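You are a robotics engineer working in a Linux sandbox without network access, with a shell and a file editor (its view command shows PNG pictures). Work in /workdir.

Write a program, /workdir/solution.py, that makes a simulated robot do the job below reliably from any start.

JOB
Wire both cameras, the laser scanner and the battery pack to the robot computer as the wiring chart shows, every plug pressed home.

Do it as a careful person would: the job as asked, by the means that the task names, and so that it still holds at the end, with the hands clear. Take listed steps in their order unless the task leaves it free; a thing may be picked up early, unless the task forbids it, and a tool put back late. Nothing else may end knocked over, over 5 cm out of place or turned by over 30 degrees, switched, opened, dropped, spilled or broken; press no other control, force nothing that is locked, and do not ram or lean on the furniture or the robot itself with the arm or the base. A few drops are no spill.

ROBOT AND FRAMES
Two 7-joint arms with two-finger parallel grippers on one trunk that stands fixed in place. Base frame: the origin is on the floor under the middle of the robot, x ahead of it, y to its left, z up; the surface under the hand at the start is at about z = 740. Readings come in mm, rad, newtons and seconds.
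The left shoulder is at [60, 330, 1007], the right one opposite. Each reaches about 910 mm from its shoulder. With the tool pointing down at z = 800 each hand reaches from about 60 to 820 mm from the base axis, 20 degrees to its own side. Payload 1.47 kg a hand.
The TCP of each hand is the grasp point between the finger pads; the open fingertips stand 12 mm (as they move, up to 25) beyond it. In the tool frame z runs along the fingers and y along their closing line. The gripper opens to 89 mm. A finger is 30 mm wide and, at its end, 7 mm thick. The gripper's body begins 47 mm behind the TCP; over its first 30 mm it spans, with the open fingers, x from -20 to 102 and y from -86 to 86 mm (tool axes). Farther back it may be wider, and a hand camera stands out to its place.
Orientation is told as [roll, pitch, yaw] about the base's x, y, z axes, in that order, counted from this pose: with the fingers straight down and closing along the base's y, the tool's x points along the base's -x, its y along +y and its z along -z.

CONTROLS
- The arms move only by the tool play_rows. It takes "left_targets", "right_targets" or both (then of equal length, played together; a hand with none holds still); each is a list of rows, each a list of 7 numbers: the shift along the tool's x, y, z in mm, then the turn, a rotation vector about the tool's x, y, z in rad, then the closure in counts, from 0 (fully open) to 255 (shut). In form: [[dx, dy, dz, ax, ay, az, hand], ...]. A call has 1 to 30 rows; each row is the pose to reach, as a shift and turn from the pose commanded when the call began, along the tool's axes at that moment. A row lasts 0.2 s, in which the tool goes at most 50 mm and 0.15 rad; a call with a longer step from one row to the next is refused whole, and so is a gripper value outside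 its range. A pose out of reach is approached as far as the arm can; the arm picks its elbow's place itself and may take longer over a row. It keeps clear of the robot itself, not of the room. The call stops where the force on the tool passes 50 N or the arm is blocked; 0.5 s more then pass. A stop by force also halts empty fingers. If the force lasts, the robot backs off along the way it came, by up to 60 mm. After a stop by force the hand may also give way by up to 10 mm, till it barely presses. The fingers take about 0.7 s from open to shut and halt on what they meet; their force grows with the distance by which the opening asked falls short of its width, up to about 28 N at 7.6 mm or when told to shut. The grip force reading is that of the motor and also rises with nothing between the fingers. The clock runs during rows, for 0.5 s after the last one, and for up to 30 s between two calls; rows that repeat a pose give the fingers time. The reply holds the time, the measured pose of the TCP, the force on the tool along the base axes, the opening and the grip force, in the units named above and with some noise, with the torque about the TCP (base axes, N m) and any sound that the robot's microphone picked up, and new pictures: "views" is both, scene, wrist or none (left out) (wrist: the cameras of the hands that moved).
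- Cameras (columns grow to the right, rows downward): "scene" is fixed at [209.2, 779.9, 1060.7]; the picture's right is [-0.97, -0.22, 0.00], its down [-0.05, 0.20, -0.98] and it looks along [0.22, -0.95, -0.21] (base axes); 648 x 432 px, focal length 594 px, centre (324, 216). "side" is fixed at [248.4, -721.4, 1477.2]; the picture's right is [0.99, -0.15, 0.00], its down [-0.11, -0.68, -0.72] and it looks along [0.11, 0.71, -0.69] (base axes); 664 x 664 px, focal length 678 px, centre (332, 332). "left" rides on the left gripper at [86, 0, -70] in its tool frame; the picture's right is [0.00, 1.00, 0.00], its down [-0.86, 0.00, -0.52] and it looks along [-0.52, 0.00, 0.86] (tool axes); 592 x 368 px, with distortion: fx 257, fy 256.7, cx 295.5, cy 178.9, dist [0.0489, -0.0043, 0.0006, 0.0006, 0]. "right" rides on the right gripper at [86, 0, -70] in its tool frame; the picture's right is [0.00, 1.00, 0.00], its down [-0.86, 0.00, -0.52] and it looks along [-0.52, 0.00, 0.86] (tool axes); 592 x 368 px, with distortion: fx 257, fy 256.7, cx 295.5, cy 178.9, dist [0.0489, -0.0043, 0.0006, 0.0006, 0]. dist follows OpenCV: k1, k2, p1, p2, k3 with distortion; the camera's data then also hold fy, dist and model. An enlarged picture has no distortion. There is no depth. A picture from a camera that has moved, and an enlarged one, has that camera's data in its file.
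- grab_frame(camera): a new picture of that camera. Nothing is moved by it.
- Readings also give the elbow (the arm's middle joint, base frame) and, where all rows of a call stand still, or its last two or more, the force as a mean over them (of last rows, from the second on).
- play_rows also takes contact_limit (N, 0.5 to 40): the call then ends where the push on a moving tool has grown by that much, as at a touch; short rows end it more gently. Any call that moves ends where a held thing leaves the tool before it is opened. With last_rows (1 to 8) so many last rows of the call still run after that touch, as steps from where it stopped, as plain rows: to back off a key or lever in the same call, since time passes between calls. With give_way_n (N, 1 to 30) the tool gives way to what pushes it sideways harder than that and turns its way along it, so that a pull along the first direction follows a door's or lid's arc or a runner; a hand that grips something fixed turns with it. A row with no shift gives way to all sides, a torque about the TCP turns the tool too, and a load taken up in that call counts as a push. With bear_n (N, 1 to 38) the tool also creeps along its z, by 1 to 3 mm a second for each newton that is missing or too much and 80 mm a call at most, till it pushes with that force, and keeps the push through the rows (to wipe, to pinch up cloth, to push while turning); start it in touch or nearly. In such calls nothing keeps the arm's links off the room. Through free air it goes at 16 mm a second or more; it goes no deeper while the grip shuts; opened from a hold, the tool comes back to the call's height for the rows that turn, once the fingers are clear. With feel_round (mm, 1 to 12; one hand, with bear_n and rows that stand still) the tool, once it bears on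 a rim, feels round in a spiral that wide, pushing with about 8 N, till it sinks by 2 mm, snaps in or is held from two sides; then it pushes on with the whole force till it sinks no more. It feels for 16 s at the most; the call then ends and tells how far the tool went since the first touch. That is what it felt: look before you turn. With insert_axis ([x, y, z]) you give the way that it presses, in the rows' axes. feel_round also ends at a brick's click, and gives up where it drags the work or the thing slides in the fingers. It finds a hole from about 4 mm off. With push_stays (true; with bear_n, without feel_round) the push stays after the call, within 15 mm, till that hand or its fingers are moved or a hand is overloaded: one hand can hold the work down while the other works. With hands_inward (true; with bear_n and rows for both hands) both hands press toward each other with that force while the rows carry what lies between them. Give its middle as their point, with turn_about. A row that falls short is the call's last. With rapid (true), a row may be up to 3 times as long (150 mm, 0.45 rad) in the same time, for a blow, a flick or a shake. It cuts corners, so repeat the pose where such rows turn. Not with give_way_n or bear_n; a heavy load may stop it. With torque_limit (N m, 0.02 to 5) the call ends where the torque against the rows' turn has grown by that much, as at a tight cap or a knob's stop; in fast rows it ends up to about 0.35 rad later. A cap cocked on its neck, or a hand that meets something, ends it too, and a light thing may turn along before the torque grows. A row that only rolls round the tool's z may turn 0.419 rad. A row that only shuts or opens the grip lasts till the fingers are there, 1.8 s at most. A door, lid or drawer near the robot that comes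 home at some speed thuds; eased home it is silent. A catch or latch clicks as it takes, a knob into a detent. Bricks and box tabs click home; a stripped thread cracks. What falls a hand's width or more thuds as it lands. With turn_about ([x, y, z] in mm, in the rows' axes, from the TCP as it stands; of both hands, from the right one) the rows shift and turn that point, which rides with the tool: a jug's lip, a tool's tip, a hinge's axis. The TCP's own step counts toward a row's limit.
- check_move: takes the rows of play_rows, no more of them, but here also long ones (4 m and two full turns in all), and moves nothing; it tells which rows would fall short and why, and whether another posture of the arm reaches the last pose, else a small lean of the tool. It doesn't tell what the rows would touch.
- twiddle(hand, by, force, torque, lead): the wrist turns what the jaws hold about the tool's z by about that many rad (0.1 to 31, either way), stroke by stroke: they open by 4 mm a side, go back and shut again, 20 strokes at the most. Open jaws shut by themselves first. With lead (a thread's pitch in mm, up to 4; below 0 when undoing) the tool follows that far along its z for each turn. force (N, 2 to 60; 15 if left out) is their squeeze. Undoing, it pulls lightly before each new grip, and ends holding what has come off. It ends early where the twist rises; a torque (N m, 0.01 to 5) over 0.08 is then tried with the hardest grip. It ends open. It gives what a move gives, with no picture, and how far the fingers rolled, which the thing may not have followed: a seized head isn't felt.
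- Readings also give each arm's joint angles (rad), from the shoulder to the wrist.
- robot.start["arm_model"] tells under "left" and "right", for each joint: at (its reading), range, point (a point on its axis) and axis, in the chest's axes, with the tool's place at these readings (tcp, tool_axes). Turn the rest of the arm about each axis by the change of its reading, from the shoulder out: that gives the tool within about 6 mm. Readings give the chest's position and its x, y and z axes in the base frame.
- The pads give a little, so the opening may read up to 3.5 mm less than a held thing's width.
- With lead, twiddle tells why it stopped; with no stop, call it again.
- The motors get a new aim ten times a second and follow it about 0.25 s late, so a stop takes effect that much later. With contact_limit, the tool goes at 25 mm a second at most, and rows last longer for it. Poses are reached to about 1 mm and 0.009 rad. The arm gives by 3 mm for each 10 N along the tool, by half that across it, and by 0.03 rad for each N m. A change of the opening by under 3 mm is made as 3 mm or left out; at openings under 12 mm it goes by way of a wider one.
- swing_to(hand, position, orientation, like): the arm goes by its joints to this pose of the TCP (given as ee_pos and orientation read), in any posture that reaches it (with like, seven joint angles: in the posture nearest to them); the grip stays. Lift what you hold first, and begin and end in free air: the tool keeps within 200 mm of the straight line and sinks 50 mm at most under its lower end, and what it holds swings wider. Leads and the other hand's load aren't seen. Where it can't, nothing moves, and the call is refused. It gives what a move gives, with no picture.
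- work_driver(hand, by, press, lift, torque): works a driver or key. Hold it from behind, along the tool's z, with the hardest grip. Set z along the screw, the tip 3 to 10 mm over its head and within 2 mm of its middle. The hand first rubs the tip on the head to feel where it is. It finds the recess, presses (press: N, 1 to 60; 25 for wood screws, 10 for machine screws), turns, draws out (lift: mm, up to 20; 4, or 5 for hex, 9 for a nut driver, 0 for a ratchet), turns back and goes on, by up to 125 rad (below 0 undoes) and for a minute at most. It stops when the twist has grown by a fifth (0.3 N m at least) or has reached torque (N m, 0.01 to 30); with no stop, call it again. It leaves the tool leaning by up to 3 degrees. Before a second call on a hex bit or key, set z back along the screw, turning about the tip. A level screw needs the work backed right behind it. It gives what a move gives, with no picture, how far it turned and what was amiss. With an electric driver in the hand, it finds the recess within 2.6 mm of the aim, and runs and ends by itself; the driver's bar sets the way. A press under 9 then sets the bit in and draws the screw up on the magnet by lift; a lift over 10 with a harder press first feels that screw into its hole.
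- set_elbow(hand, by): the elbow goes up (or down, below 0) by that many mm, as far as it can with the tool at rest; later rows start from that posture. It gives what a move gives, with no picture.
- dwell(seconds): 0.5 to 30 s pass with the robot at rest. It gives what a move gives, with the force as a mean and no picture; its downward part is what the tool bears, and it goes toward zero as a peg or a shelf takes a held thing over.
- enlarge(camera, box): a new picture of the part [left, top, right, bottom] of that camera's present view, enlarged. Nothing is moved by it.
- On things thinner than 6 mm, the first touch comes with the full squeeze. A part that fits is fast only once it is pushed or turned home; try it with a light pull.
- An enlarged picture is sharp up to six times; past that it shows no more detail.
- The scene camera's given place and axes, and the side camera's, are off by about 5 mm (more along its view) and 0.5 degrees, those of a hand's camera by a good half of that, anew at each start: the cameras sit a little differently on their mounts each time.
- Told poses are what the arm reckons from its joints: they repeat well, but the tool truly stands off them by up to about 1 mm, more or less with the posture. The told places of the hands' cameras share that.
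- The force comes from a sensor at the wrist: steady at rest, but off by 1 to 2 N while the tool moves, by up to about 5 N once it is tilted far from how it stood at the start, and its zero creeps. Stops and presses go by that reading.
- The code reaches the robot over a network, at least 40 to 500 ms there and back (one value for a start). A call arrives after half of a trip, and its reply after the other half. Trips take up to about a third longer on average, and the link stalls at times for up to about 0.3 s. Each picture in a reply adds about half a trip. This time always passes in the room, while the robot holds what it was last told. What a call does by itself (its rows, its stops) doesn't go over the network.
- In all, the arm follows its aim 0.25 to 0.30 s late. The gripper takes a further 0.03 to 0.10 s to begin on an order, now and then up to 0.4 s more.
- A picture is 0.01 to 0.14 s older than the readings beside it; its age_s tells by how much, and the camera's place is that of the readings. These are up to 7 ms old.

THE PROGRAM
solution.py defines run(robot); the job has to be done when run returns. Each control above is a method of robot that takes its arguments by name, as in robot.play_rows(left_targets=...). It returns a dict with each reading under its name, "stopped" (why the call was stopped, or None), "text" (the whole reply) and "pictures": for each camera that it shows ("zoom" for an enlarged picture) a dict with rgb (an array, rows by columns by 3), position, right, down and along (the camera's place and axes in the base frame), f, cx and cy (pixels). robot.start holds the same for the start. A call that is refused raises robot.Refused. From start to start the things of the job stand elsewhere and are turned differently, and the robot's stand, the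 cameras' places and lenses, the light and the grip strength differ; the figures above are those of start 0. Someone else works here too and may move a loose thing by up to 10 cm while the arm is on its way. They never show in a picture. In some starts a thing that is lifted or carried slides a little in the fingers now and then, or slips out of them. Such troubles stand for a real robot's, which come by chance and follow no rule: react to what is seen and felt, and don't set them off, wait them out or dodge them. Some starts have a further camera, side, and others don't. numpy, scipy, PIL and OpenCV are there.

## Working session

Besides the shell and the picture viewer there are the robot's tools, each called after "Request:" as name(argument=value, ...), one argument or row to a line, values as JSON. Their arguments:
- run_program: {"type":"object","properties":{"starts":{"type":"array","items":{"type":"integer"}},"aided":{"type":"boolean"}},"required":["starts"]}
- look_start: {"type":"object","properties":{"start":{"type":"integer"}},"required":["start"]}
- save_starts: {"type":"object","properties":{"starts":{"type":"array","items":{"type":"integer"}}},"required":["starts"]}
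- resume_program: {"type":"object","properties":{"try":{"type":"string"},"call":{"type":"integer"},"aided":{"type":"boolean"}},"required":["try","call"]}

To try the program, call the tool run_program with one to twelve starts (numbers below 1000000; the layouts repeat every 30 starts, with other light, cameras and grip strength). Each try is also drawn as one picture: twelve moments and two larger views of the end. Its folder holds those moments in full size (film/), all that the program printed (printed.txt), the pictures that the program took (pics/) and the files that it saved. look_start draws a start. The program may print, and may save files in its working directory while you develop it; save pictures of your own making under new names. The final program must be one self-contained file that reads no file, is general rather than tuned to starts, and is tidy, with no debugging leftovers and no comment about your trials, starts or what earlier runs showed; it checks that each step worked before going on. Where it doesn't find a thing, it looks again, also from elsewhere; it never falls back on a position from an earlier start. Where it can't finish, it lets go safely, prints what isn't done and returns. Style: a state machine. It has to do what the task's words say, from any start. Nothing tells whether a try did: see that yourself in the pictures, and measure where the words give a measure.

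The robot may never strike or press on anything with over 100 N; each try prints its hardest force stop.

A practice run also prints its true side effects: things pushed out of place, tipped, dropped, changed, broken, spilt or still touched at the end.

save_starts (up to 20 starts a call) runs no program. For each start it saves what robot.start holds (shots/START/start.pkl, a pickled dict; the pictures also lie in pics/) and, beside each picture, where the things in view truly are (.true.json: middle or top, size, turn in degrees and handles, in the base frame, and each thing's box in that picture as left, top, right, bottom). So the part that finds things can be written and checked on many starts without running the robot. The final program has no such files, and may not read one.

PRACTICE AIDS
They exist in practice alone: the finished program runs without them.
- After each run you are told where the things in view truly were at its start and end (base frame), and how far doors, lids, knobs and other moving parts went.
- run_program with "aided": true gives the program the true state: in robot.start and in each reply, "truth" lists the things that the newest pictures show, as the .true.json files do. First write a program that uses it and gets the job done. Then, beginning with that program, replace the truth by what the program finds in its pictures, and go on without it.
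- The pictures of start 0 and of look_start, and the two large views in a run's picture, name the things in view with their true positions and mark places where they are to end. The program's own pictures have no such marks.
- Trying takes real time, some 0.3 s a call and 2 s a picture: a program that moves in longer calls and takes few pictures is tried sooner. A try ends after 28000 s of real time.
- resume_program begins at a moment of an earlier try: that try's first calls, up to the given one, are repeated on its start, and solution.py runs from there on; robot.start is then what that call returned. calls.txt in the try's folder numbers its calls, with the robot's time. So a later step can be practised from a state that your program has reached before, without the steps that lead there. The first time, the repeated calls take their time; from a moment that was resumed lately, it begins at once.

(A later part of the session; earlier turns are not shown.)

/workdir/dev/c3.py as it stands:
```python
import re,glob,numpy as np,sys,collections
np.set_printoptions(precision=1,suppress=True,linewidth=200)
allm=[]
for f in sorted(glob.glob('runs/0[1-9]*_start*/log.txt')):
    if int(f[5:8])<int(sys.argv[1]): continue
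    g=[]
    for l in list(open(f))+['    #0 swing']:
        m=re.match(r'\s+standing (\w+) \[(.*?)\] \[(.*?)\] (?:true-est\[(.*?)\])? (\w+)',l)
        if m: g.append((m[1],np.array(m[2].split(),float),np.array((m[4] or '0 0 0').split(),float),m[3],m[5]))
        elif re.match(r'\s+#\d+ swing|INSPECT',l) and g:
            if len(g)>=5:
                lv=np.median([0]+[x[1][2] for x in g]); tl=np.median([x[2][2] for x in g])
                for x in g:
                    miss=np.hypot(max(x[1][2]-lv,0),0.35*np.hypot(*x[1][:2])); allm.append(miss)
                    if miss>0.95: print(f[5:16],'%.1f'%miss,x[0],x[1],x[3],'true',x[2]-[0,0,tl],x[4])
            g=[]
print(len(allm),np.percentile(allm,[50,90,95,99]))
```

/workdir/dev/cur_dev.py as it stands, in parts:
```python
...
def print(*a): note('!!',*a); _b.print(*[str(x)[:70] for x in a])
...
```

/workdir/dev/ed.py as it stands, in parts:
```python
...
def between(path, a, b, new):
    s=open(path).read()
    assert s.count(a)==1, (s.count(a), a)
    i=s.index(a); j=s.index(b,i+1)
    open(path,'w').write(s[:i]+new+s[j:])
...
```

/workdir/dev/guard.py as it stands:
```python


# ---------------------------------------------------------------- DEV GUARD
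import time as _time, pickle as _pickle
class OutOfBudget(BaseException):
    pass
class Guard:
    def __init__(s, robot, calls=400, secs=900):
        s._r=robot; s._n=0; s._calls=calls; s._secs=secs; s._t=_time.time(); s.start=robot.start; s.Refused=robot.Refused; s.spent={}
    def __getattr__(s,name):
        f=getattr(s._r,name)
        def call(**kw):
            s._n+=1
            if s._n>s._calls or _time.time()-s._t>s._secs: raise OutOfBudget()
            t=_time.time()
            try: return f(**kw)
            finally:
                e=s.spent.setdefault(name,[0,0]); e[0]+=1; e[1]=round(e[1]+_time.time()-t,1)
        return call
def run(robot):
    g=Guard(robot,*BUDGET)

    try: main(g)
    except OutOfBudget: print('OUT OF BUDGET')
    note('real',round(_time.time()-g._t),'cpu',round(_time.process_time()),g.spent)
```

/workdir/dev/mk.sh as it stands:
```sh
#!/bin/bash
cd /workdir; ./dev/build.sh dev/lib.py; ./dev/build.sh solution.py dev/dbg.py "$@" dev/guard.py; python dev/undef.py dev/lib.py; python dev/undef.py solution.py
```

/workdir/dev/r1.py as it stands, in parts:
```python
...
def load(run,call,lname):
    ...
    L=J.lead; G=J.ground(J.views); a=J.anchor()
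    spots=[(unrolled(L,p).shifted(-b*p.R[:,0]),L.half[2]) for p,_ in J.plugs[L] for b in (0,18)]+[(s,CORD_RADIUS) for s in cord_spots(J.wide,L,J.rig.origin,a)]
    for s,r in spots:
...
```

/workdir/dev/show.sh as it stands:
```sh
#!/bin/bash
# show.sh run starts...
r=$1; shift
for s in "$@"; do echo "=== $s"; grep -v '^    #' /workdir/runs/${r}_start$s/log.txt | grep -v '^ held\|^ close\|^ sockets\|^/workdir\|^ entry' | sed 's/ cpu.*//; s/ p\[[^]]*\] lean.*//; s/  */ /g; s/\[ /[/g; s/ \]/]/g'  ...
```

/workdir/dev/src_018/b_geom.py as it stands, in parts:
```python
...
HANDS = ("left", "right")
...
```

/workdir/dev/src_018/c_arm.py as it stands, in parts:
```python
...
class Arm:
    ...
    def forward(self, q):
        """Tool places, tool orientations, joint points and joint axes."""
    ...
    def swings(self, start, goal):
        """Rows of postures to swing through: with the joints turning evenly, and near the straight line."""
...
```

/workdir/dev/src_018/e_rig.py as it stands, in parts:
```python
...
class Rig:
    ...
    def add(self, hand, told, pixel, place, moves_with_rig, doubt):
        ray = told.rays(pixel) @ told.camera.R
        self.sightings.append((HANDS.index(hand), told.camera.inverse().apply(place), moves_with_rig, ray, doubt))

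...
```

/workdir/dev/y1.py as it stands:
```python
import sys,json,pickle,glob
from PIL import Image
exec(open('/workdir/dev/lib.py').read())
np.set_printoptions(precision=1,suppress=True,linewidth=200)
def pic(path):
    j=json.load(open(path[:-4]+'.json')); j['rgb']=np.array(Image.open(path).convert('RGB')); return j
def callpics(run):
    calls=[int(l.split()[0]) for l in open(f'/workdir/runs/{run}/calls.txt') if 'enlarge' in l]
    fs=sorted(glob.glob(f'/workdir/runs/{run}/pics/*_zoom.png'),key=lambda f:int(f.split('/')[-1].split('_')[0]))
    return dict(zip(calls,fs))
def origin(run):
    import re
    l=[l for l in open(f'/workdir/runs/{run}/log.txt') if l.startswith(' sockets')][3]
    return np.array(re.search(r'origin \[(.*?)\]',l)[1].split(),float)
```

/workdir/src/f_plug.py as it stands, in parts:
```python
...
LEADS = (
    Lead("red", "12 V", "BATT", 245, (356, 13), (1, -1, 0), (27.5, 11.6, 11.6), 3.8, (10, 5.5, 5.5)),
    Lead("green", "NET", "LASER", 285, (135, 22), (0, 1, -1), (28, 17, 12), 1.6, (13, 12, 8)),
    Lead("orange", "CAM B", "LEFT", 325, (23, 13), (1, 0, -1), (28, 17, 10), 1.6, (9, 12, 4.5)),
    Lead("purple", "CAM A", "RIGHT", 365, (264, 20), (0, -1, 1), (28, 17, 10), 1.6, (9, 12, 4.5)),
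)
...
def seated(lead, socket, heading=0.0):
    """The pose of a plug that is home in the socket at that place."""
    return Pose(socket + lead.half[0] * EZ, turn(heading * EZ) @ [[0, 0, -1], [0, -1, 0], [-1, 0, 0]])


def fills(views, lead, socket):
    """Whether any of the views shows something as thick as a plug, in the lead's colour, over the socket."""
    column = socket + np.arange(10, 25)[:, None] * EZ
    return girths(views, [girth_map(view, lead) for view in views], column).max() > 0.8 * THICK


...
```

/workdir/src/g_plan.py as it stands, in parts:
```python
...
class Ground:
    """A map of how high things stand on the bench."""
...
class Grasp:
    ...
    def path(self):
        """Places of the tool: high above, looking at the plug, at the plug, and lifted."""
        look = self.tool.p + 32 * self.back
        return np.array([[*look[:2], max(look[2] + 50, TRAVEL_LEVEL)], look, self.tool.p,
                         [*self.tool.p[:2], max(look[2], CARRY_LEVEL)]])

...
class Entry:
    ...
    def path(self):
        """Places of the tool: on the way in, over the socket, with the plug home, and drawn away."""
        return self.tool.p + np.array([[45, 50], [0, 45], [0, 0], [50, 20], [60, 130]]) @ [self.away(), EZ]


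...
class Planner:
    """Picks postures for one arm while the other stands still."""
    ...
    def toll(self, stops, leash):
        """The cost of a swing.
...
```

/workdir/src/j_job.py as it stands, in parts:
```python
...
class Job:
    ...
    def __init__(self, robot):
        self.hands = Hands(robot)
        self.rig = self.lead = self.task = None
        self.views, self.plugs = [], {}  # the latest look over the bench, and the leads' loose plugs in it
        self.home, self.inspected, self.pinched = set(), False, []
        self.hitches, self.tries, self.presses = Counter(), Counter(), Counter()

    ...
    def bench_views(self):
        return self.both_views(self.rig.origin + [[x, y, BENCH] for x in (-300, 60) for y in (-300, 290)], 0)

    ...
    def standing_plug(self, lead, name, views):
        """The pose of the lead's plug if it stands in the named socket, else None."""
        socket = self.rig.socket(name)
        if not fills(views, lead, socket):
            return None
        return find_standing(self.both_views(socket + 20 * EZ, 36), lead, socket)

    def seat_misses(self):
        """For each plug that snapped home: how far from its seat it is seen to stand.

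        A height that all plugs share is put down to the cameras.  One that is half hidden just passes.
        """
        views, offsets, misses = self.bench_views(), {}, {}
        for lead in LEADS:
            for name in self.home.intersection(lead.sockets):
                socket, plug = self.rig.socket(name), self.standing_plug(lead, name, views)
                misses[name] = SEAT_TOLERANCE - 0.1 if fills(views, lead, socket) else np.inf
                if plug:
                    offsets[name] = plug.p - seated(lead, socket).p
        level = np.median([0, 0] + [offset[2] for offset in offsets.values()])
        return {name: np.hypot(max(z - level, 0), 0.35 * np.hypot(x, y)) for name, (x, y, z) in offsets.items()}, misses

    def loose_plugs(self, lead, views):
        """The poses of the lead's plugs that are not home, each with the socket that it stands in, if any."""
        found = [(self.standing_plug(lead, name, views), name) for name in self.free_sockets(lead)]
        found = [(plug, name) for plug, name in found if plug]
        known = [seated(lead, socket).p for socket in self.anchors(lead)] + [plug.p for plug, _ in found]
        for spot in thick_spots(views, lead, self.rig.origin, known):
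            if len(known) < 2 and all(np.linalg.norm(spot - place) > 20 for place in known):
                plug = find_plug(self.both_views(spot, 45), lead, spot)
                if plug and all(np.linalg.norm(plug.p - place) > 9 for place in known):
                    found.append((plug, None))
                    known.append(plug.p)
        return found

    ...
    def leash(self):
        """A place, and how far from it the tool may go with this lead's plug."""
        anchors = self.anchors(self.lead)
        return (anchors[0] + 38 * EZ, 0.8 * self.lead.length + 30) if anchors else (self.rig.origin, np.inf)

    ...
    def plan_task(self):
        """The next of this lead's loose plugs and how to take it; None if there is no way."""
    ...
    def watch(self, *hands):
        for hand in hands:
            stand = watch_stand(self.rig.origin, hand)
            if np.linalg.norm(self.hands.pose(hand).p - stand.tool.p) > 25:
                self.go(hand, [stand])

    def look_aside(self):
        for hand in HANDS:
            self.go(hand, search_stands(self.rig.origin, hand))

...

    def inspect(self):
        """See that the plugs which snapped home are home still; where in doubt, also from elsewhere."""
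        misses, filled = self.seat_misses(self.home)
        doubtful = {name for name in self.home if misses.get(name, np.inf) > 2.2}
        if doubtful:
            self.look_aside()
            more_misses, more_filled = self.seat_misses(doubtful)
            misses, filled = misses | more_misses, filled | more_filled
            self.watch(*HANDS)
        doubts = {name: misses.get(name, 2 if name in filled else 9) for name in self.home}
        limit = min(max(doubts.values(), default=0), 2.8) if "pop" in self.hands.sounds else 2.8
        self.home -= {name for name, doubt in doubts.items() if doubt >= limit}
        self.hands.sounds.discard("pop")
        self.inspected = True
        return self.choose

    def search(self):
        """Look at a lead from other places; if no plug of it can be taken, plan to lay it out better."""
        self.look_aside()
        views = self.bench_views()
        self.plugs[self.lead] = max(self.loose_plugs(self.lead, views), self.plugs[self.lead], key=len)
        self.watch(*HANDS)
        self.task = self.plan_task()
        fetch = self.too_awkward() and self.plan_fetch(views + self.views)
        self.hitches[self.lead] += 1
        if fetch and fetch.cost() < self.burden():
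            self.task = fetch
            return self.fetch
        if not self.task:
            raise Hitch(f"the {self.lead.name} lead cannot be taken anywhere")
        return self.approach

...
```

```bash
cd /workdir && cat > /tmp/e.py <<'EOF'
import sys; sys.path.insert(0,'dev'); from ed import *
between(J,'    def seat_misses(','    def loose_plugs(','''    def seat_misses(self):
        """How far from their seats the plugs that snapped home are seen to stand, and which sockets look filled.

        A height that all the plugs share is put down to the cameras.
        """
        views, offsets, filled = self.bench_views(), {}, set()
        for lead in LEADS:
            for name in self.home.intersection(lead.sockets):
                socket, plug = self.rig.socket(name), self.standing_plug(lead, name, views)
                if plug:
                    offsets[name] = plug.p - seated(lead, socket).p
                if fills(views, lead, socket):
                    filled.add(name)
        level = np.median([0, 0] + [z for _, _, z in offsets.values()])
        return {name: np.hypot(max(z - level, 0), 0.35 * np.hypot(x, y)) for name, (x, y, z) in offsets.items()}, filled

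''')
between(J,'    def inspect(self):','    def search(','''    def inspect(self):
        """See that the plugs which snapped home are home still; where in doubt, also from elsewhere.

        After a pop, one of them is not.  One that has been pressed anew is judged less strictly.
        """
        misses, filled = self.seat_misses()
        if any(misses.get(name, np.inf) > 0.8 * SEAT_TOLERANCE for name in self.home):
            self.look_aside()
            more, more_filled = self.seat_misses()
            self.watch(*HANDS)
            misses |= {name: (miss + misses.get(name, miss)) / 2 for name, miss in more.items()}
            filled |= more_filled
        doubts = {name: misses.get(name, 0.9 * SEAT_TOLERANCE if name in filled else np.inf) - 0.7 * self.doubted[name]
                  for name in self.home}
        limit = min(max(doubts.values(), default=0), SEAT_TOLERANCE) if "pop" in self.hands.sounds else SEAT_TOLERANCE
        self.doubted.update(name for name, doubt in doubts.items() if limit <= doubt < 2 * SEAT_TOLERANCE)
        self.home = {name for name, doubt in doubts.items() if doubt < limit}
        self.hands.sounds.discard("pop")
        self.inspected = True
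        return self.choose

''')
sub(J,'self.hitches, self.tries, self.presses = Counter(), Counter(), Counter()','self.hitches, self.tries, self.presses, self.doubted = Counter(), Counter(), Counter(), Counter()')
EOF
python /tmp/e.py && ./dev/mk.sh && cd dev && sed -i 's/(0,18)\]+/(0,18)]+/' r1.py && python r1.py && cat > o10.py <<'EOF'
from r1 import *
J=load('018_start51',236,'purple'); A=J.hands.arms['right']; G=Ground(J.rig.origin,J.home)
a=np.array([0.9,-0.0,0.0,2.5,-0.5,1.3,2.7]); b=np.array([0.5,0.1,0.5,2.7,1.4,-0.7,2.7])
P=Planner(J.hands,'right',G)
for s in A.swings(a,b): print(A.forward(s)[0].round().tolist(),P.toll(s,J.leash())); print(s)
t=J.plan_task(); print(t.hand,t.socket,[(round(p.cost,1),p.option.style) for p in t.plans])
EOF
python o10.py
```

```text
unused []
unused methods []
long []
[273, 275, 284, 285] [array([-229.8,  340.1, 1125.6]), array([-233.4, -338.6, 1130.1]), array([  -0.7,  171.4, 1067.3]), array([ -43.5, -220. , 1070.8])]
[-60.5 106.6 745.3] [-0.  1.  0.] [] [[], []]
[-60.3  88.6 745.3] [-0.  1.  0.] [] [[], []]
[-60.9  91.3 746.3] [-0.1  1.  -0.1] [10, 10] [[14, 16], [15, 15]]
[-60.1  73.1 745.6] [-0.  1.  0.] [11, 11] [[15, 16], [17, 17]]
[-59.2  52.7 745.9] [-0.1  1.  -0. ] [11, 11] [[15, 29], [16, 16]]
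[-58.7  35.  749.4] [-0.   1.  -0.2] [] [[], []]
[-57.6  16.6 754.8] [-0.1  0.9 -0.3] [5, 5, 8, 8, 11, 11] [[13, 13], [10, 13]]
[-53.9  -0.1 761.6] [-0.3  0.8 -0.4] [8, 8] [[14, 14], [13, 29]]
[-47.3 -16.9 771.6] [-0.3  0.8 -0.5] [] [[], []]
[-41.5 -31.3 781.1] [-0.4  0.8 -0.5] [] [[], []]
[-34.3 -46.  790.7] [-0.4  0.8 -0.5] [15, 15, 18, 18] [[41, 41, 41, 41, 42, 42, 43, 44, 45, 51], [40, 40, 40, 40, 40, 41, 41, 41, 41, 42, 42, 43]]
[-25.6 -58.2 800.7] [-0.6  0.6 -0.5] [4, 4, 7, 7, 7] [[17, 21, 29, 29, 29, 30, 30, 30, 30, 31, 31, 32], [25, 27, 27, 27, 27, 27, 28, 28, 28, 28, 28, 29]]
[-13.4 -71.5 811.6] [-0.5  0.6 -0.6] [3, 3, 3, 4, 4] [[21, 27, 27, 27, 27, 27, 28, 28, 28, 28, 29, 30], [26, 26, 29, 29, 29, 29, 29, 29, 29, 29, 29, 29]]
[ -2.  -82.  822.1] [-0.6  0.5 -0.6] [0, 2, 2, 3, 3] [[25, 27, 27, 28, 28, 28, 28, 29, 29, 30, 30, 30], [25, 25, 25, 26, 26, 26, 27, 27, 27, 27, 28, 28]]
[ 16.4 -97.2 838.2] [-0.6  0.6 -0.6] [0, 0, 1, 1, 1, 1] [[23, 26, 27, 28, 28, 28, 28, 29, 29, 29, 30, 33], [21, 21, 21, 22, 22, 24, 24, 24, 24, 24, 25, 25]]
[  23.8 -113.2  846.3] [-0.2  0.9 -0.3] [0, 0, 1, 1, 1, 1] [[21, 21, 21, 21, 21, 22, 22, 22, 22, 23, 25, 27], [20, 20, 20, 20, 20, 22, 22, 22, 22, 22, 22, 22]]
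[[297.0, -199.0, 846.0], [264.0, -34.0, 792.0], [360.0, 8.0, 825.0], [426.0, -146.0, 871.0]] 47.30367283166406
[[ 0.9  0.   0.   2.5 -0.5  1.3  2.7]
 [ 0.8  0.   0.2  2.6  0.1  0.6  2.7]
 [ 0.6  0.1  0.3  2.6  0.8 -0.   2.7]
 [ 0.5  0.1  0.5  2.7  1.4 -0.7  2.7]]
[[297.0, -199.0, 846.0], [340.0, -181.0, 855.0], [383.0, -164.0, 863.0], [426.0, -146.0, 871.0]] 5.858812795237067
[[ 0.9 -0.   0.   2.5 -0.5  1.3  2.7]
 [ 0.5 -0.3 -0.   2.6  0.   0.9  2.3]
 [ 0.2 -0.4  0.3  2.8  1.   0.4  2.1]
 [ 0.5  0.1  0.5  2.7  1.4 -0.7  2.7]]
right RIGHT [(np.float64(14.3), (1, 45)), (np.float64(16.3), (1, 45)), (np.float64(17.1), (1, 45)), (np.float64(17.6), (1, 55)), (np.float64(19.0), (-1, 62)), (np.float64(27.8), (-1, 62)), (np.float64(28.9), (-1, 62))]
```

Request:
run_program(
  starts=[51,70,72,73,74,75,76,77,78,79],
  aided=true,
)

```text
start 51: the program ran to its end; ended at 609 s after 426 calls; force stops 0; side effects: none; picture: runs/023_start51/film.png
truly, at the start (base frame, mm): green lead middle [328.0, 110.0, 743.0]; green plug middle [322.0, 277.0, 746.0], turned 0.0 degrees; green plug middle [338.0, -57.0, 746.0], turned 5.0 degrees; red lead middle [399.0, 67.0, 743.0]; red plug middle [389.0, 212.0, 746.0], turned 3.0 degrees; red plug middle [407.0, -79.0, 746.0], turned 4.0 degrees; orange lead middle [316.0, 1.0, 743.0]; orange plug middle [289.0, 185.0, 745.0], turned 8.0 degrees; orange plug middle [342.0, -183.0, 745.0], turned 8.0 degrees; purple lead middle [261.0, -12.0, 743.0]; purple plug middle [228.0, 191.0, 745.0], turned 9.0 degrees; purple plug middle [294.0, -215.0, 745.0], turned 9.0 degrees; drive unit middle [288.0, -282.0, 771.0], turned -90.0 degrees; battery middle [395.0, -280.0, 751.0], turned -86.0 degrees; wiring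 chart middle [754.0, 8.0, 873.0], turned -89.0 degrees; top deck middle [505.0, -320.0, 748.0], turned -88.0 degrees
truly, at the end (base frame, mm): green lead middle [483.0, 119.0, 878.0]; green plug middle [461.0, 200.0, 791.0], turned 90.0 degrees; green plug middle [475.0, 54.0, 800.0], turned -89.0 degrees; red lead middle [478.0, -31.0, 875.0]; red plug middle [465.0, -56.0, 796.0], turned 96.0 degrees; red plug middle [475.0, 18.0, 802.0], turned -90.0 degrees; orange lead middle [489.0, 195.0, 889.0]; orange plug middle [489.0, 277.0, 803.0], turned 90.0 degrees; orange plug middle [475.0, 90.0, 803.0], turned -90.0 degrees; purple lead middle [498.0, 2.0, 885.0]; purple plug middle [475.0, 126.0, 803.0], turned 90.0 degrees; purple plug middle [489.0, -133.0, 803.0], turned -91.0 degrees; drive unit middle [288.0, -282.0, 771.0], turned -90.0 degrees; battery middle [395.0, -280.0, 751.0], turned -86.0 degrees; drive unit middle [288.0, -368.0, 771.0], turned -90.0 degrees; motor board middle [395.0, -360.0, 751.0], turned -93.0 degrees
All eight plugs are home.

start 70: the program ran to its end; ended at 527 s after 381 calls; force stops 0; side effects: none; picture: runs/023_start70/film.png
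truly, at the start (base frame, mm): green lead middle [468.0, -15.0, 743.0]; green plug middle [465.0, 152.0, 746.0], turned 1.0 degrees; green plug middle [471.0, -182.0, 746.0], turned 1.0 degrees; red lead middle [546.0, -40.0, 743.0]; red plug middle [552.0, 106.0, 746.0], turned -3.0 degrees; red plug middle [539.0, -186.0, 746.0], turned -3.0 degrees; orange lead middle [432.0, -76.0, 743.0]; orange plug middle [427.0, 109.0, 745.0], turned 1.0 degrees; orange plug middle [437.0, -261.0, 745.0], turned 1.0 degrees; purple lead middle [375.0, -77.0, 743.0]; purple plug middle [361.0, 128.0, 745.0], turned 4.0 degrees; purple plug middle [388.0, -282.0, 745.0], turned 4.0 degrees; drive unit middle [438.0, -382.0, 771.0], turned -90.0 degrees; battery middle [545.0, -380.0, 751.0], turned -86.0 degrees; drive unit middle [438.0, -468.0, 771.0], turned -90.0 degrees; motor board middle [545.0, -460.0, 751.0], turned -93.0 degrees
truly, at the end (base frame, mm): green lead middle [632.0, 32.0, 880.0]; green plug middle [611.0, 100.0, 790.0], turned 90.0 degrees; green plug middle [625.0, -46.0, 801.0], turned -91.0 degrees; red lead middle [615.0, -121.0, 878.0]; red plug middle [615.0, -156.0, 796.0], turned 147.0 degrees; red plug middle [625.0, -82.0, 802.0], turned -91.0 degrees; orange lead middle [636.0, 94.0, 890.0]; orange plug middle [639.0, 177.0, 802.0], turned 90.0 degrees; orange plug middle [625.0, -10.0, 803.0], turned -90.0 degrees; purple lead middle [614.0, -101.0, 840.0]; purple plug middle [624.0, 26.0, 803.0], turned 90.0 degrees; purple plug middle [639.0, -233.0, 803.0], turned -91.0 degrees; drive unit middle [438.0, -382.0, 771.0], turned -90.0 degrees; battery middle [545.0, -380.0, 751.0], turned -86.0 degrees; drive unit middle [438.0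, -468.0, 771.0], turned -90.0 degrees; motor board middle [545.0, -460.0, 751.0], turned -93.0 degrees
All eight plugs are home.

start 72: the program ran to its end; ended at 754 s after 575 calls; force stops 0; side effects: none; picture: runs/023_start72/film.png
truly, at the start (base frame, mm): green lead middle [336.0, 104.0, 743.0]; green plug middle [369.0, 268.0, 746.0], turned -14.0 degrees; green plug middle [311.0, -61.0, 746.0], turned -7.0 degrees; red lead middle [371.0, 55.0, 743.0]; red plug middle [367.0, 201.0, 746.0], turned 1.0 degrees; red plug middle [374.0, -90.0, 746.0], turned 1.0 degrees; orange lead middle [311.0, 168.0, 744.0]; orange plug middle [374.0, 342.0, 745.0], turned -17.0 degrees; orange plug middle [214.0, 13.0, 745.0], turned -44.0 degrees; purple lead middle [280.0, 110.0, 743.0]; purple plug middle [294.0, 314.0, 745.0], turned -4.0 degrees; purple plug middle [266.0, -95.0, 745.0], turned -9.0 degrees; wiring chart middle [709.0, 111.0, 873.0], turned -93.0 degrees; battery middle [395.0, -230.0, 751.0], turned -86.0 degrees; drive unit middle [287.0, -232.0, 771.0], turned -90.0 degrees; top deck middle [505.0, -270.0, 748.0], turned -88.0 degrees
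truly, at the end (base frame, mm): green lead middle [488.0, 178.0, 877.0]; green plug middle [461.0, 250.0, 791.0], turned 89.0 degrees; green plug middle [475.0, 104.0, 801.0], turned -90.0 degrees; red lead middle [472.0, 40.0, 879.0]; red plug middle [474.0, 68.0, 802.0], turned 121.0 degrees; red plug middle [465.0, -6.0, 796.0], turned -91.0 degrees; orange lead middle [455.0, 205.0, 830.0]; orange plug middle [475.0, 140.0, 803.0], turned 90.0 degrees; orange plug middle [489.0, 327.0, 803.0], turned -89.0 degrees; purple lead middle [488.0, 51.0, 890.0]; purple plug middle [475.0, 176.0, 803.0], turned 90.0 degrees; purple plug middle [489.0, -83.0, 803.0], turned -90.0 degrees; drive unit middle [287.0, -232.0, 771.0], turned -90.0 degrees; battery middle [395.0, -230.0, 751.0], turned -86.0 degrees; drive unit middle [287.0, -318.0, 771.0], turned -90.0 degrees; motor board middle [395.0, -310.0, 751.0], turned -93.0 degrees
take: the fingers met something over the green plug
All eight plugs are home.

start 73: the program ran to its end; ended at 496 s after 383 calls; force stops 0; side effects: none; picture: runs/023_start73/film.png
truly, at the start (base frame, mm): green lead middle [388.0, -31.0, 743.0]; green plug middle [399.0, 136.0, 746.0], turned -4.0 degrees; green plug middle [376.0, -198.0, 746.0], turned -4.0 degrees; red lead middle [447.0, -4.0, 743.0]; red plug middle [458.0, 142.0, 746.0], turned -5.0 degrees; red plug middle [435.0, -149.0, 746.0], turned -5.0 degrees; orange lead middle [331.0, -82.0, 743.0]; orange plug middle [361.0, 96.0, 745.0], turned 4.0 degrees; orange plug middle [274.0, -257.0, 745.0], turned -14.0 degrees; purple lead middle [317.0, 34.0, 744.0]; purple plug middle [273.0, 233.0, 745.0], turned 9.0 degrees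; purple plug middle [345.0, -167.0, 745.0], turned -3.0 degrees; drive unit middle [338.0, -332.0, 771.0], turned -90.0 degrees; battery middle [445.0, -330.0, 751.0], turned -86.0 degrees; top deck middle [555.0, -370.0, 748.0], turned -88.0 degrees; motor board middle [445.0, -410.0, 751.0], turned -93.0 degrees
truly, at the end (base frame, mm): green lead middle [534.0, 68.0, 877.0]; green plug middle [511.0, 150.0, 791.0], turned 90.0 degrees; green plug middle [525.0, 4.0, 801.0], turned -90.0 degrees; red lead middle [523.0, -81.0, 875.0]; red plug middle [515.0, -106.0, 796.0], turned 59.0 degrees; red plug middle [525.0, -32.0, 802.0], turned -90.0 degrees; orange lead middle [541.0, 131.0, 891.0]; orange plug middle [539.0, 227.0, 803.0], turned 90.0 degrees; orange plug middle [525.0, 40.0, 803.0], turned -89.0 degrees; purple lead middle [545.0, -60.0, 887.0]; purple plug middle [525.0, 76.0, 803.0], turned 90.0 degrees; purple plug middle [539.0, -183.0, 802.0], turned -91.0 degrees; drive unit middle [338.0, -332.0, 771.0], turned -90.0 degrees; battery middle [445.0, -330.0, 751.0], turned -86.0 degrees; drive unit middle [338.0, -418.0, 771.0], turned -90.0 degrees; motor board middle [445.0, -410.0, 751.0], turned -93.0 degrees
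All eight plugs are home.

start 74: the program ran to its end; ended at 534 s after 396 calls; force stops 0; side effects: none; picture: runs/023_start74/film.png
truly, at the start (base frame, mm): green lead middle [444.0, 121.0, 743.0]; green plug middle [460.0, 287.0, 746.0], turned -5.0 degrees; green plug middle [428.0, -46.0, 746.0], turned -5.0 degrees; red lead middle [486.0, 18.0, 743.0]; red plug middle [465.0, 163.0, 746.0], turned 8.0 degrees; red plug middle [505.0, -126.0, 746.0], turned 8.0 degrees; orange lead middle [389.0, 141.0, 743.0]; orange plug middle [401.0, 326.0, 745.0], turned -4.0 degrees; orange plug middle [377.0, -44.0, 745.0], turned -4.0 degrees; purple lead middle [348.0, 66.0, 743.0]; purple plug middle [329.0, 271.0, 745.0], turned 5.0 degrees; purple plug middle [367.0, -138.0, 745.0], turned 5.0 degrees; drive unit middle [387.0, -232.0, 771.0], turned -90.0 degrees; battery middle [495.0, -230.0, 751.0], turned -86.0 degrees; drive unit middle [387.0, -318.0, 771.0], turned -90.0 degrees; motor board middle [495.0, -310.0, 751.0], turned -93.0 degrees
truly, at the end (base frame, mm): green lead middle [583.0, 180.0, 880.0]; green plug middle [561.0, 250.0, 791.0], turned 90.0 degrees; green plug middle [575.0, 104.0, 801.0], turned -90.0 degrees; red lead middle [573.0, 39.0, 879.0]; red plug middle [575.0, 68.0, 802.0], turned 89.0 degrees; red plug middle [564.0, -6.0, 796.0], turned -92.0 degrees; orange lead middle [591.0, 227.0, 891.0]; orange plug middle [589.0, 327.0, 803.0], turned 90.0 degrees; orange plug middle [574.0, 140.0, 803.0], turned -91.0 degrees; purple lead middle [592.0, 52.0, 889.0]; purple plug middle [575.0, 176.0, 803.0], turned 89.0 degrees; purple plug middle [589.0, -83.0, 803.0], turned -90.0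 degrees; drive unit middle [387.0, -232.0, 771.0], turned -90.0 degrees; battery middle [495.0, -230.0, 751.0], turned -86.0 degrees; drive unit middle [387.0, -318.0, 771.0], turned -90.0 degrees; motor board middle [495.0, -310.0, 751.0], turned -93.0 degrees
All eight plugs are home.

start 75: the program ran to its end; ended at 586 s after 407 calls; force stops 0; side effects: none; picture: runs/023_start75/film.png
truly, at the start (base frame, mm): green lead middle [329.0, -126.0, 745.0]; green plug middle [386.0, 30.0, 746.0], turned -24.0 degrees; green plug middle [320.0, -290.0, 746.0], turned 12.0 degrees; red lead middle [427.0, -145.0, 743.0]; red plug middle [429.0, 1.0, 746.0], turned -1.0 degrees; red plug middle [424.0, -291.0, 746.0], turned -1.0 degrees; orange lead middle [346.0, -45.0, 743.0]; orange plug middle [348.0, 140.0, 745.0], turned -9.0 degrees; orange plug middle [358.0, -230.0, 745.0], turned 1.0 degrees; purple lead middle [293.0, -139.0, 743.0]; purple plug middle [308.0, 66.0, 745.0], turned -4.0 degrees; purple plug middle [278.0, -344.0, 745.0], turned -4.0 degrees; drive unit middle [338.0, -432.0, 771.0], turned -90.0 degrees; battery middle [445.0, -430.0, 751.0], turned -86.0 degrees; motor board middle [445.0, -510.0, 751.0], turned -93.0 degrees; drive unit middle [338.0, -518.0, 771.0], turned -90.0 degrees
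truly, at the end (base frame, mm): green lead middle [534.0, -31.0, 877.0]; green plug middle [511.0, 51.0, 791.0], turned 90.0 degrees; green plug middle [525.0, -96.0, 801.0], turned -90.0 degrees; red lead middle [530.0, -178.0, 878.0]; red plug middle [525.0, -132.0, 802.0], turned 59.0 degrees; red plug middle [515.0, -206.0, 796.0], turned -122.0 degrees; orange lead middle [545.0, 29.0, 891.0]; orange plug middle [539.0, 127.0, 802.0], turned 90.0 degrees; orange plug middle [525.0, -60.0, 803.0], turned -90.0 degrees; purple lead middle [549.0, -150.0, 885.0]; purple plug middle [525.0, -24.0, 803.0], turned 90.0 degrees; purple plug middle [539.0, -283.0, 803.0], turned -88.0 degrees; drive unit middle [338.0, -432.0, 771.0], turned -90.0 degrees; battery middle [445.0, -430.0, 751.0], turned -86.0 degrees; drive unit middle [338.0, -518.0, 771.0], turned -90.0 degrees; motor board middle [445.0, -510.0, 751.0], turned -93.0 degrees
take: the green plug is not seen in the hand
All eight plugs are home.

start 76: the program ran to its end; ended at 504 s after 383 calls; force stops 0; side effects: none; picture: runs/023_start76/film.png
truly, at the start (base frame, mm): green lead middle [409.0, 87.0, 743.0]; green plug middle [387.0, 253.0, 746.0], turned 7.0 degrees; green plug middle [430.0, -79.0, 746.0], turned 7.0 degrees; red lead middle [489.0, 36.0, 743.0]; red plug middle [505.0, 181.0, 746.0], turned -7.0 degrees; red plug middle [472.0, -108.0, 746.0], turned -7.0 degrees; orange lead middle [414.0, -68.0, 743.0]; orange plug middle [380.0, 115.0, 745.0], turned 10.0 degrees; orange plug middle [447.0, -250.0, 745.0], turned 10.0 degrees; purple lead middle [327.0, 26.0, 743.0]; purple plug middle [313.0, 231.0, 745.0], turned 4.0 degrees; purple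 plug middle [342.0, -179.0, 745.0], turned 4.0 degrees; drive unit middle [388.0, -332.0, 771.0], turned -90.0 degrees; battery middle [495.0, -330.0, 751.0], turned -86.0 degrees; wiring chart middle [790.0, 51.0, 873.0], turned -94.0 degrees; drive unit middle [388.0, -418.0, 771.0], turned -90.0 degrees
truly, at the end (base frame, mm): green lead middle [580.0, 69.0, 879.0]; green plug middle [561.0, 150.0, 791.0], turned 90.0 degrees; green plug middle [575.0, 4.0, 801.0], turned -90.0 degrees; red lead middle [571.0, -82.0, 875.0]; red plug middle [564.0, -105.0, 796.0], turned 58.0 degrees; red plug middle [575.0, -32.0, 802.0], turned -91.0 degrees; orange lead middle [587.0, 143.0, 890.0]; orange plug middle [589.0, 227.0, 802.0], turned 91.0 degrees; orange plug middle [575.0, 40.0, 803.0], turned -90.0 degrees; purple lead middle [589.0, -62.0, 886.0]; purple plug middle [575.0, 76.0, 803.0], turned 90.0 degrees; purple plug middle [589.0, -183.0, 802.0], turned -90.0 degrees; drive unit middle [388.0, -332.0, 771.0], turned -90.0 degrees; battery middle [495.0, -330.0, 751.0], turned -86.0 degrees; drive unit middle [388.0, -418.0, 771.0], turned -90.0 degrees; motor board middle [495.0, -410.0, 751.0], turned -93.0 degrees
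All eight plugs are home.

start 77: the program ran to its end; ended at 471 s after 391 calls; force stops 0; side effects: none; picture: runs/023_start77/film.png
truly, at the start (base frame, mm): green lead middle [439.0, 34.0, 744.0]; green plug middle [428.0, 201.0, 746.0], turned 3.0 degrees; green plug middle [450.0, -133.0, 746.0], turned 3.0 degrees; red lead middle [442.0, 166.0, 743.0]; red plug middle [470.0, 309.0, 746.0], turned -11.0 degrees; red plug middle [414.0, 23.0, 746.0], turned -10.0 degrees; orange lead middle [391.0, 138.0, 743.0]; orange plug middle [386.0, 323.0, 745.0], turned 1.0 degrees; orange plug middle [396.0, -48.0, 745.0], turned 1.0 degrees; purple lead middle [350.0, 146.0, 743.0]; purple plug middle [351.0, 352.0, 745.0], turned 0.0 degrees; purple plug middle [350.0, -59.0, 745.0], turned 0.0 degrees; drive unit middle [388.0, -232.0, 771.0], turned -90.0 degrees; battery middle [495.0, -230.0, 751.0], turned -86.0 degrees; drive unit middle [388.0, -318.0, 771.0], turned -90.0 degrees; motor board middle [495.0, -310.0, 751.0], turned -93.0 degrees
truly, at the end (base frame, mm): green lead middle [586.0, 179.0, 878.0]; green plug middle [561.0, 250.0, 791.0], turned 90.0 degrees; green plug middle [575.0, 104.0, 801.0], turned -90.0 degrees; red lead middle [579.0, 40.0, 878.0]; red plug middle [574.0, 68.0, 802.0], turned 91.0 degrees; red plug middle [564.0, -6.0, 796.0], turned -90.0 degrees; orange lead middle [561.0, 258.0, 838.0]; orange plug middle [588.0, 327.0, 803.0], turned 90.0 degrees; orange plug middle [574.0, 140.0, 803.0], turned -90.0 degrees; purple lead middle [599.0, 38.0, 884.0]; purple plug middle [575.0, 176.0, 803.0], turned 90.0 degrees; purple plug middle [588.0, -83.0, 803.0], turned -90.0 degrees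; drive unit middle [388.0, -232.0, 771.0], turned -90.0 degrees; battery middle [495.0, -230.0, 751.0], turned -86.0 degrees; drive unit middle [388.0, -318.0, 771.0], turned -90.0 degrees; motor board middle [495.0, -310.0, 751.0], turned -93.0 degrees
All eight plugs are home.

start 78: the program ran to its end; ended at 459 s after 370 calls; force stops 0; side effects: none; picture: runs/023_start78/film.png
truly, at the start (base frame, mm): green lead middle [339.0, -66.0, 743.0]; green plug middle [358.0, 101.0, 746.0], turned -6.0 degrees; green plug middle [321.0, -232.0, 746.0], turned -6.0 degrees; red lead middle [389.0, 52.0, 743.0]; red plug middle [390.0, 198.0, 746.0], turned -1.0 degrees; red plug middle [385.0, -93.0, 746.0], turned -1.0 degrees; orange lead middle [290.0, -11.0, 743.0]; orange plug middle [294.0, 175.0, 745.0], turned -1.0 degrees; orange plug middle [285.0, -196.0, 745.0], turned -1.0 degrees; purple lead middle [258.0, 45.0, 743.0]; purple plug middle [266.0, 250.0, 745.0], turned -2.0 degrees; purple plug middle [250.0, -160.0, 745.0], turned -2.0 degrees; wiring chart middle [713.0, -74.0, 873.0], turned -88.0 degrees; battery middle [395.0, -330.0, 751.0], turned -86.0 degrees; drive unit middle [288.0, -332.0, 771.0], turned -90.0 degrees; top deck middle [505.0, -370.0, 748.0], turned -88.0 degrees
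truly, at the end (base frame, mm): green lead middle [485.0, 73.0, 878.0]; green plug middle [461.0, 150.0, 791.0], turned 90.0 degrees; green plug middle [474.0, 4.0, 801.0], turned -90.0 degrees; red lead middle [476.0, -81.0, 875.0]; red plug middle [465.0, -106.0, 796.0], turned 151.0 degrees; red plug middle [475.0, -32.0, 802.0], turned -121.0 degrees; orange lead middle [496.0, 133.0, 891.0]; orange plug middle [489.0, 227.0, 803.0], turned 90.0 degrees; orange plug middle [475.0, 40.0, 803.0], turned -90.0 degrees; purple lead middle [492.0, -63.0, 885.0]; purple plug middle [475.0, 76.0, 803.0], turned 90.0 degrees; purple plug middle [489.0, -183.0, 803.0], turned -90.0 degrees; drive unit middle [288.0, -332.0, 771.0], turned -90.0 degrees; battery middle [395.0, -330.0, 751.0], turned -86.0 degrees; motor board middle [395.0, -410.0, 751.0], turned -93.0 degrees; top deck middle [505.0, -370.0, 748.0], turned -88.0 degrees
All eight plugs are home.

start 79: the program ran to its end; ended at 594 s after 456 calls; force stops 0; side effects: none; picture: runs/023_start79/film.png
truly, at the start (base frame, mm): green lead middle [401.0, -10.0, 745.0]; green plug middle [417.0, 156.0, 746.0], turned -5.0 degrees; green plug middle [409.0, -177.0, 746.0], turned 14.0 degrees; red lead middle [475.0, 16.0, 743.0]; red plug middle [490.0, 161.0, 746.0], turned -6.0 degrees; red plug middle [458.0, -129.0, 746.0], turned -6.0 degrees; orange lead middle [415.0, -113.0, 743.0]; orange plug middle [394.0, 70.0, 745.0], turned -6.0 degrees; orange plug middle [451.0, -295.0, 745.0], turned 8.0 degrees; purple lead middle [358.0, -82.0, 743.0]; purple plug middle [355.0, 123.0, 745.0], turned 1.0 degrees; purple plug middle [361.0, -288.0, 745.0], turned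 1.0 degrees; drive unit middle [388.0, -382.0, 771.0], turned -90.0 degrees; battery middle [495.0, -380.0, 751.0], turned -86.0 degrees; drive unit middle [388.0, -468.0, 771.0], turned -90.0 degrees; motor board middle [495.0, -460.0, 751.0], turned -93.0 degrees
truly, at the end (base frame, mm): green lead middle [588.0, 18.0, 873.0]; green plug middle [561.0, 100.0, 791.0], turned 90.0 degrees; green plug middle [575.0, -46.0, 801.0], turned -90.0 degrees; red lead middle [577.0, -129.0, 876.0]; red plug middle [565.0, -156.0, 796.0], turned 95.0 degrees; red plug middle [575.0, -82.0, 802.0], turned -89.0 degrees; orange lead middle [571.0, 84.0, 827.0]; orange plug middle [589.0, 177.0, 803.0], turned 90.0 degrees; orange plug middle [575.0, -10.0, 803.0], turned -90.0 degrees; purple lead middle [603.0, -98.0, 882.0]; purple plug middle [575.0, 26.0, 803.0], turned 90.0 degrees; purple plug middle [588.0, -233.0, 803.0], turned -89.0 degrees; drive unit middle [388.0, -382.0, 771.0], turned -90.0 degrees; battery middle [495.0, -380.0, 751.0], turned -86.0 degrees; drive unit middle [388.0, -468.0, 771.0], turned -90.0 degrees; motor board middle [495.0, -460.0, 751.0], turned -93.0 degrees
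All eight plugs are home.
```

```bash
cd /workdir; dev/show.sh 023 72 | cut -c1-170 | grep -v '^ under\|^ standing' | head -70; dev/show.sh 023 75 | cut -c1-170 | grep -B3 -A4 '!! take'; python dev/c3.py 23; grep -h "heard: pop" runs/023*/log.txt | wc -l; grep -c "MISS\|back_out" runs/023*/log.txt | tr '\n' ' '
```

```text
=== 72
UPPER ['red', 'green', 'orange'] of 4
 plug red p[-107.8 79.3 745.8] d[-2 100 1] roll-2 [0.5, 0.61] d015
 plug red p[-101.5 -212.5 745.7] d[2 -100 0] roll2 [0.84, 0.76] d017
#49 TASK red BATT right y-213 plan6.9 grasp0.9 (-1, 72)
 press 1 SNAP at [0.3 0.2 2.3] 1.5@3 2.5@5 3.8@7 4.9@10 5.5@13 9.4@9 9.4@17 end [0.5 0.1] [0.7 0.7]
 plug red p[-88.5 53.7 754.7] d[-62 54 -57] roll31 [0.96, 0.95] d022
#90 TASK red 12 V right y54 plan2.0 grasp0.1 (-1, 72)
 press 2 SNAP at [1.4 0. 2.4] 1.4@3 2.1@5 3.5@7 4.5@11 5.0@13 9.1@8 9.1@14 9.2@18 end [0.7 0.] [0.6 0.8]
UPPER ['green', 'orange'] of 3
 plug green p[-106. 144.5 745.9] d[24 97 1] roll-1 [0.7, 0.81] d044
 plug green p[-163.7 -181.9 745.8] d[-11 -99 -1] roll1 [0.94, 0.85] d046
#152 TASK green NET right y-182 plan5.3 grasp0.0 (-1, 72)
 press 1 SNAP at [-0.5 0.1 2.9] 2.4@1 4.2@5 6.7@4 7.4@7 7.7@9 8.3@12 9.0@14 13.4@12 13.4@17 end [-0.2 0.] [-0.2 0.5]
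 plug green p[-103.7 149.2 746.1] d[-13 99 1] roll-0 [0.9, 0.86] d051
#195 TASK green LASER right y149 plan17.3 grasp6.1 (1, 35)
!! take: the fingers met something over the green plug
 plug green p[-103.9 148.9 745.6] d[-13 99 1] roll-0 [0.58, 0.74] d054
#215 TASK green LASER right y149 plan18.9 grasp9.1 (1, 35)
 plug green p[-104.4 148.8 745.6] d[-13 99 0] roll0 [0.66, 0.62] d056
#230 TASK green LASER right y149 plan18.9 grasp9.1 (1, 35)
#230 TASK green None left y149 plan7.0 grasp1.0 ()
#230 DONE search
#239 DONE fetch
#244 DONE lay_down
 plug green p[-160.2 -58.4 745.5] d[-76 -65 0] roll-0 [0.88, 0.89] d058
#253 TASK green LASER right y-58 plan13.8 grasp1.2 (1, 55)
 press 1 SNAP at [-0.4 -0.6 2.8] 2.8@2 3.9@4 4.4@6 7.2@5 8.0@7 8.3@10 8.6@12 9.3@15 9.7@18 13.5@16 13.5@20 end [0.3 0.5] [0.4 0.3]
UPPER ['orange'] of 2
 plug orange p[-103.3 218.6 745.6] d[29 96 2] roll0 [0.51, 0.7] d065
 plug orange p[-262.2 -111.3 744.5] d[-70 -72 0] roll0 [0.96, 0.91] d067
#298 TASK orange CAM B right y219 plan8.9 grasp2.3 (1, 35)
 press 1 SNAP at [0. 0.1 2.9] 1.6@3 2.2@5 2.7@8 4.0@9 4.4@12 5.1@14 9.3@10 9.4@14 9.5@18 end [0.3 -0.2] [0.9 0.8]
 plug orange p[-212.2 -102. 746.4] d[-99 -9 -13] roll0 [0.9, 0.83] d072
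#336 TASK orange LEFT right y-102 plan24.7 grasp4.5 (1, 55)
 plug orange p[-212.7 -101.8 746.7] d[-99 -10 -13] roll0 [0.96, 0.93] d074
#351 TASK orange LEFT right y-102 plan24.4 grasp4.5 (1, 55)
#351 DONE search
 press 1 MISS at [-0.4 0.4 2.7] 0.8@3 1.7@5 1.7@6 1.7@8 2.4@11 2.9@12 3.0@14 end [0.7 0.2] [1.1 -0.3]
 press 2 MISS at [1.1 -0.5 2.5] 1.2@2 2.4@4 2.7@6 2.9@9 2.9@11 3.0@13 3.0@15 end [0.8 0.4] [0.1 -0.8]
 press 3 MISS at [-1.2 0. 3.3] 0.6@3 0.7@6 0.6@7 0.6@10 end [-1. 0.] [0.5 0.5]
 press 4 MISS at [-0.1 0.9 2.8] 1.1@4 1.3@5 2.1@7 3.0@8 3.0@11 3.1@13 3.1@15 end [-0.2 0.4] [0.1 -1.9]
 press 5 MISS at [-0.2 -1.1 3.1] 0.5@3 0.5@6 0.4@9 0.5@10 end [-0. -1.2] [0.6 -0.5]
 press 6 SNAP at [-0.3 0.4 3.6] 1.2@2 2.1@5 2.8@6 3.0@9 3.1@11 3.5@14 5.1@14 5.5@15 9.9@12 9.9@16 10.1@18 end [0.5 0.1] [1.2 0.7]
 plug purple p[-209.5 -217.2 744.9] d[-13 -99 1] roll0 [0.87, 0.86] d082
 plug purple p[-181.1 192.8 745.1] d[7 100 1] roll-0 [0.37, 0.65] d084
#442 TASK purple RIGHT right y-217 plan8.0 grasp0.1 (-1, 72)
 press 1 SNAP at [0.3 0.1 2.8] 1.6@3 2.8@7 4.0@9 4.7@11 8.9@8 9.4@12 9.5@16 9.6@23 end [-0.2 0.3] [2.7 1.7]
 plug purple p[-156.3 54.9 748.5] d[-73 69 0] roll89 [0.9, 0.93] d089
#484 TASK purple NONE
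 plug purple p[-156.4 54.6 748.4] d[-73 68 0] roll90 [0.97, 0.98] d091
#498 TASK purple NONE
#498 TASK purple None right y55 plan3.3 grasp0.0 ()
#498 DONE search
#506 DONE fetch
#509 DONE lay_down
 plug purple p[-228.4 -213.8 745.4] d[-74 -67 0] roll0 [0.95, 0.95] d093
#519 TASK purple CAM A right y-214 plan5.6 grasp0.1 (-1, 72)
 press 1 SNAP at [-0.4 0.5 2.8] 1.1@2 2.0@4 2.4@7 3.9@8 4.5@11 4.8@13 8.9@11 9.0@14 9.0@18 end [-0.1 0.3] [0.9 0.6]
INSPECT home ['12 V', 'BATT', 'CAM A', 'CAM B', 'LASER', 'LEFT', 'NET', 'RIGHT']
!! All eight plugs are home.
real 1029
 plug green p[-166.1 -74.6 754.8] d[-62 -71 -33] roll110 [0.64, 0.53] d028
#165 TASK green NET right y-75 plan13.5 grasp5.0 (-1, 72)
 fail d031 [[0.24]] true-est[-3.8 -4.8 -1.3]
!! take: the green plug is not seen in the hand
#181 DONE lay_down
 plug green p[-130.9 -15.7 748.4] d[-96 21 -18] roll-0 [0.73, 0.65] d032
#192 TASK green NET left y-16 plan4.0 grasp1.2 (-1, 80)
 press 1 SNAP at [-0.2 0.1 2.7] 2.3@3 3.2@4 6.3@4 6.5@6 7.2@9 7.7@11 8.5@14 12.9@10 12.9@14 12.9@19 end [0. -0.] [0.8 -1.6]
023_start72 1.1 red [-1.   0.7  1.4] 0.98, 0.63 true [-0.  -0.  -0.3] d098
023_start79 1.1 red [0.2 0.8 2.6] 0.88, 0.87 true [ 1.7  0.7 -0.3] d064
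023_start79 1.1 purple [-0.3  0.8  2.6] 0.73, 0.44 true [0.7 0.7 0. ] d074
80 [0.3 0.5 0.6 1.1]
0
runs/023_start51/log.txt:0 runs/023_start70/log.txt:0 runs/023_start72/log.txt:5 runs/023_start73/log.txt:0 runs/023_start74/log.txt:2 runs/023_start75/log.txt:0 runs/023_start76/log.txt:0 runs/023_start77/log.txt:0 runs/023_start78/log.txt:0 runs/023_start79/log.txt:6 
```

```bash
cd /workdir && ls && wc -l src/*.py && cat dev/build.sh dev/mk.sh && ls shots | head -50
```

```text
dev
pics
runs
shots
solution.py
src
start0
   19 src/a_head.py
  114 src/b_geom.py
  132 src/c_arm.py
   44 src/d_hand.py
  158 src/e_rig.py
  370 src/f_plug.py
  392 src/g_plan.py
  123 src/h_hands.py
  565 src/j_job.py
 1917 total
#!/bin/bash
# usage: build.sh out extra...
cd /workdir; out=$1; shift; cat src/[a-y]_*.py "$@" > $out
#!/bin/bash
cd /workdir; ./dev/build.sh dev/lib.py; ./dev/build.sh solution.py dev/dbg.py "$@" dev/guard.py; python dev/undef.py dev/lib.py; python dev/undef.py solution.py
0
1
10
1001
11
12
123456
13
14
15
16
17
18
19
2
20
2002
21
22
23
24
25
26
27
28
29
3
3003
4
4004
5
5005
51
6
6006
654321
7
7007
8
8008
9
9009
```

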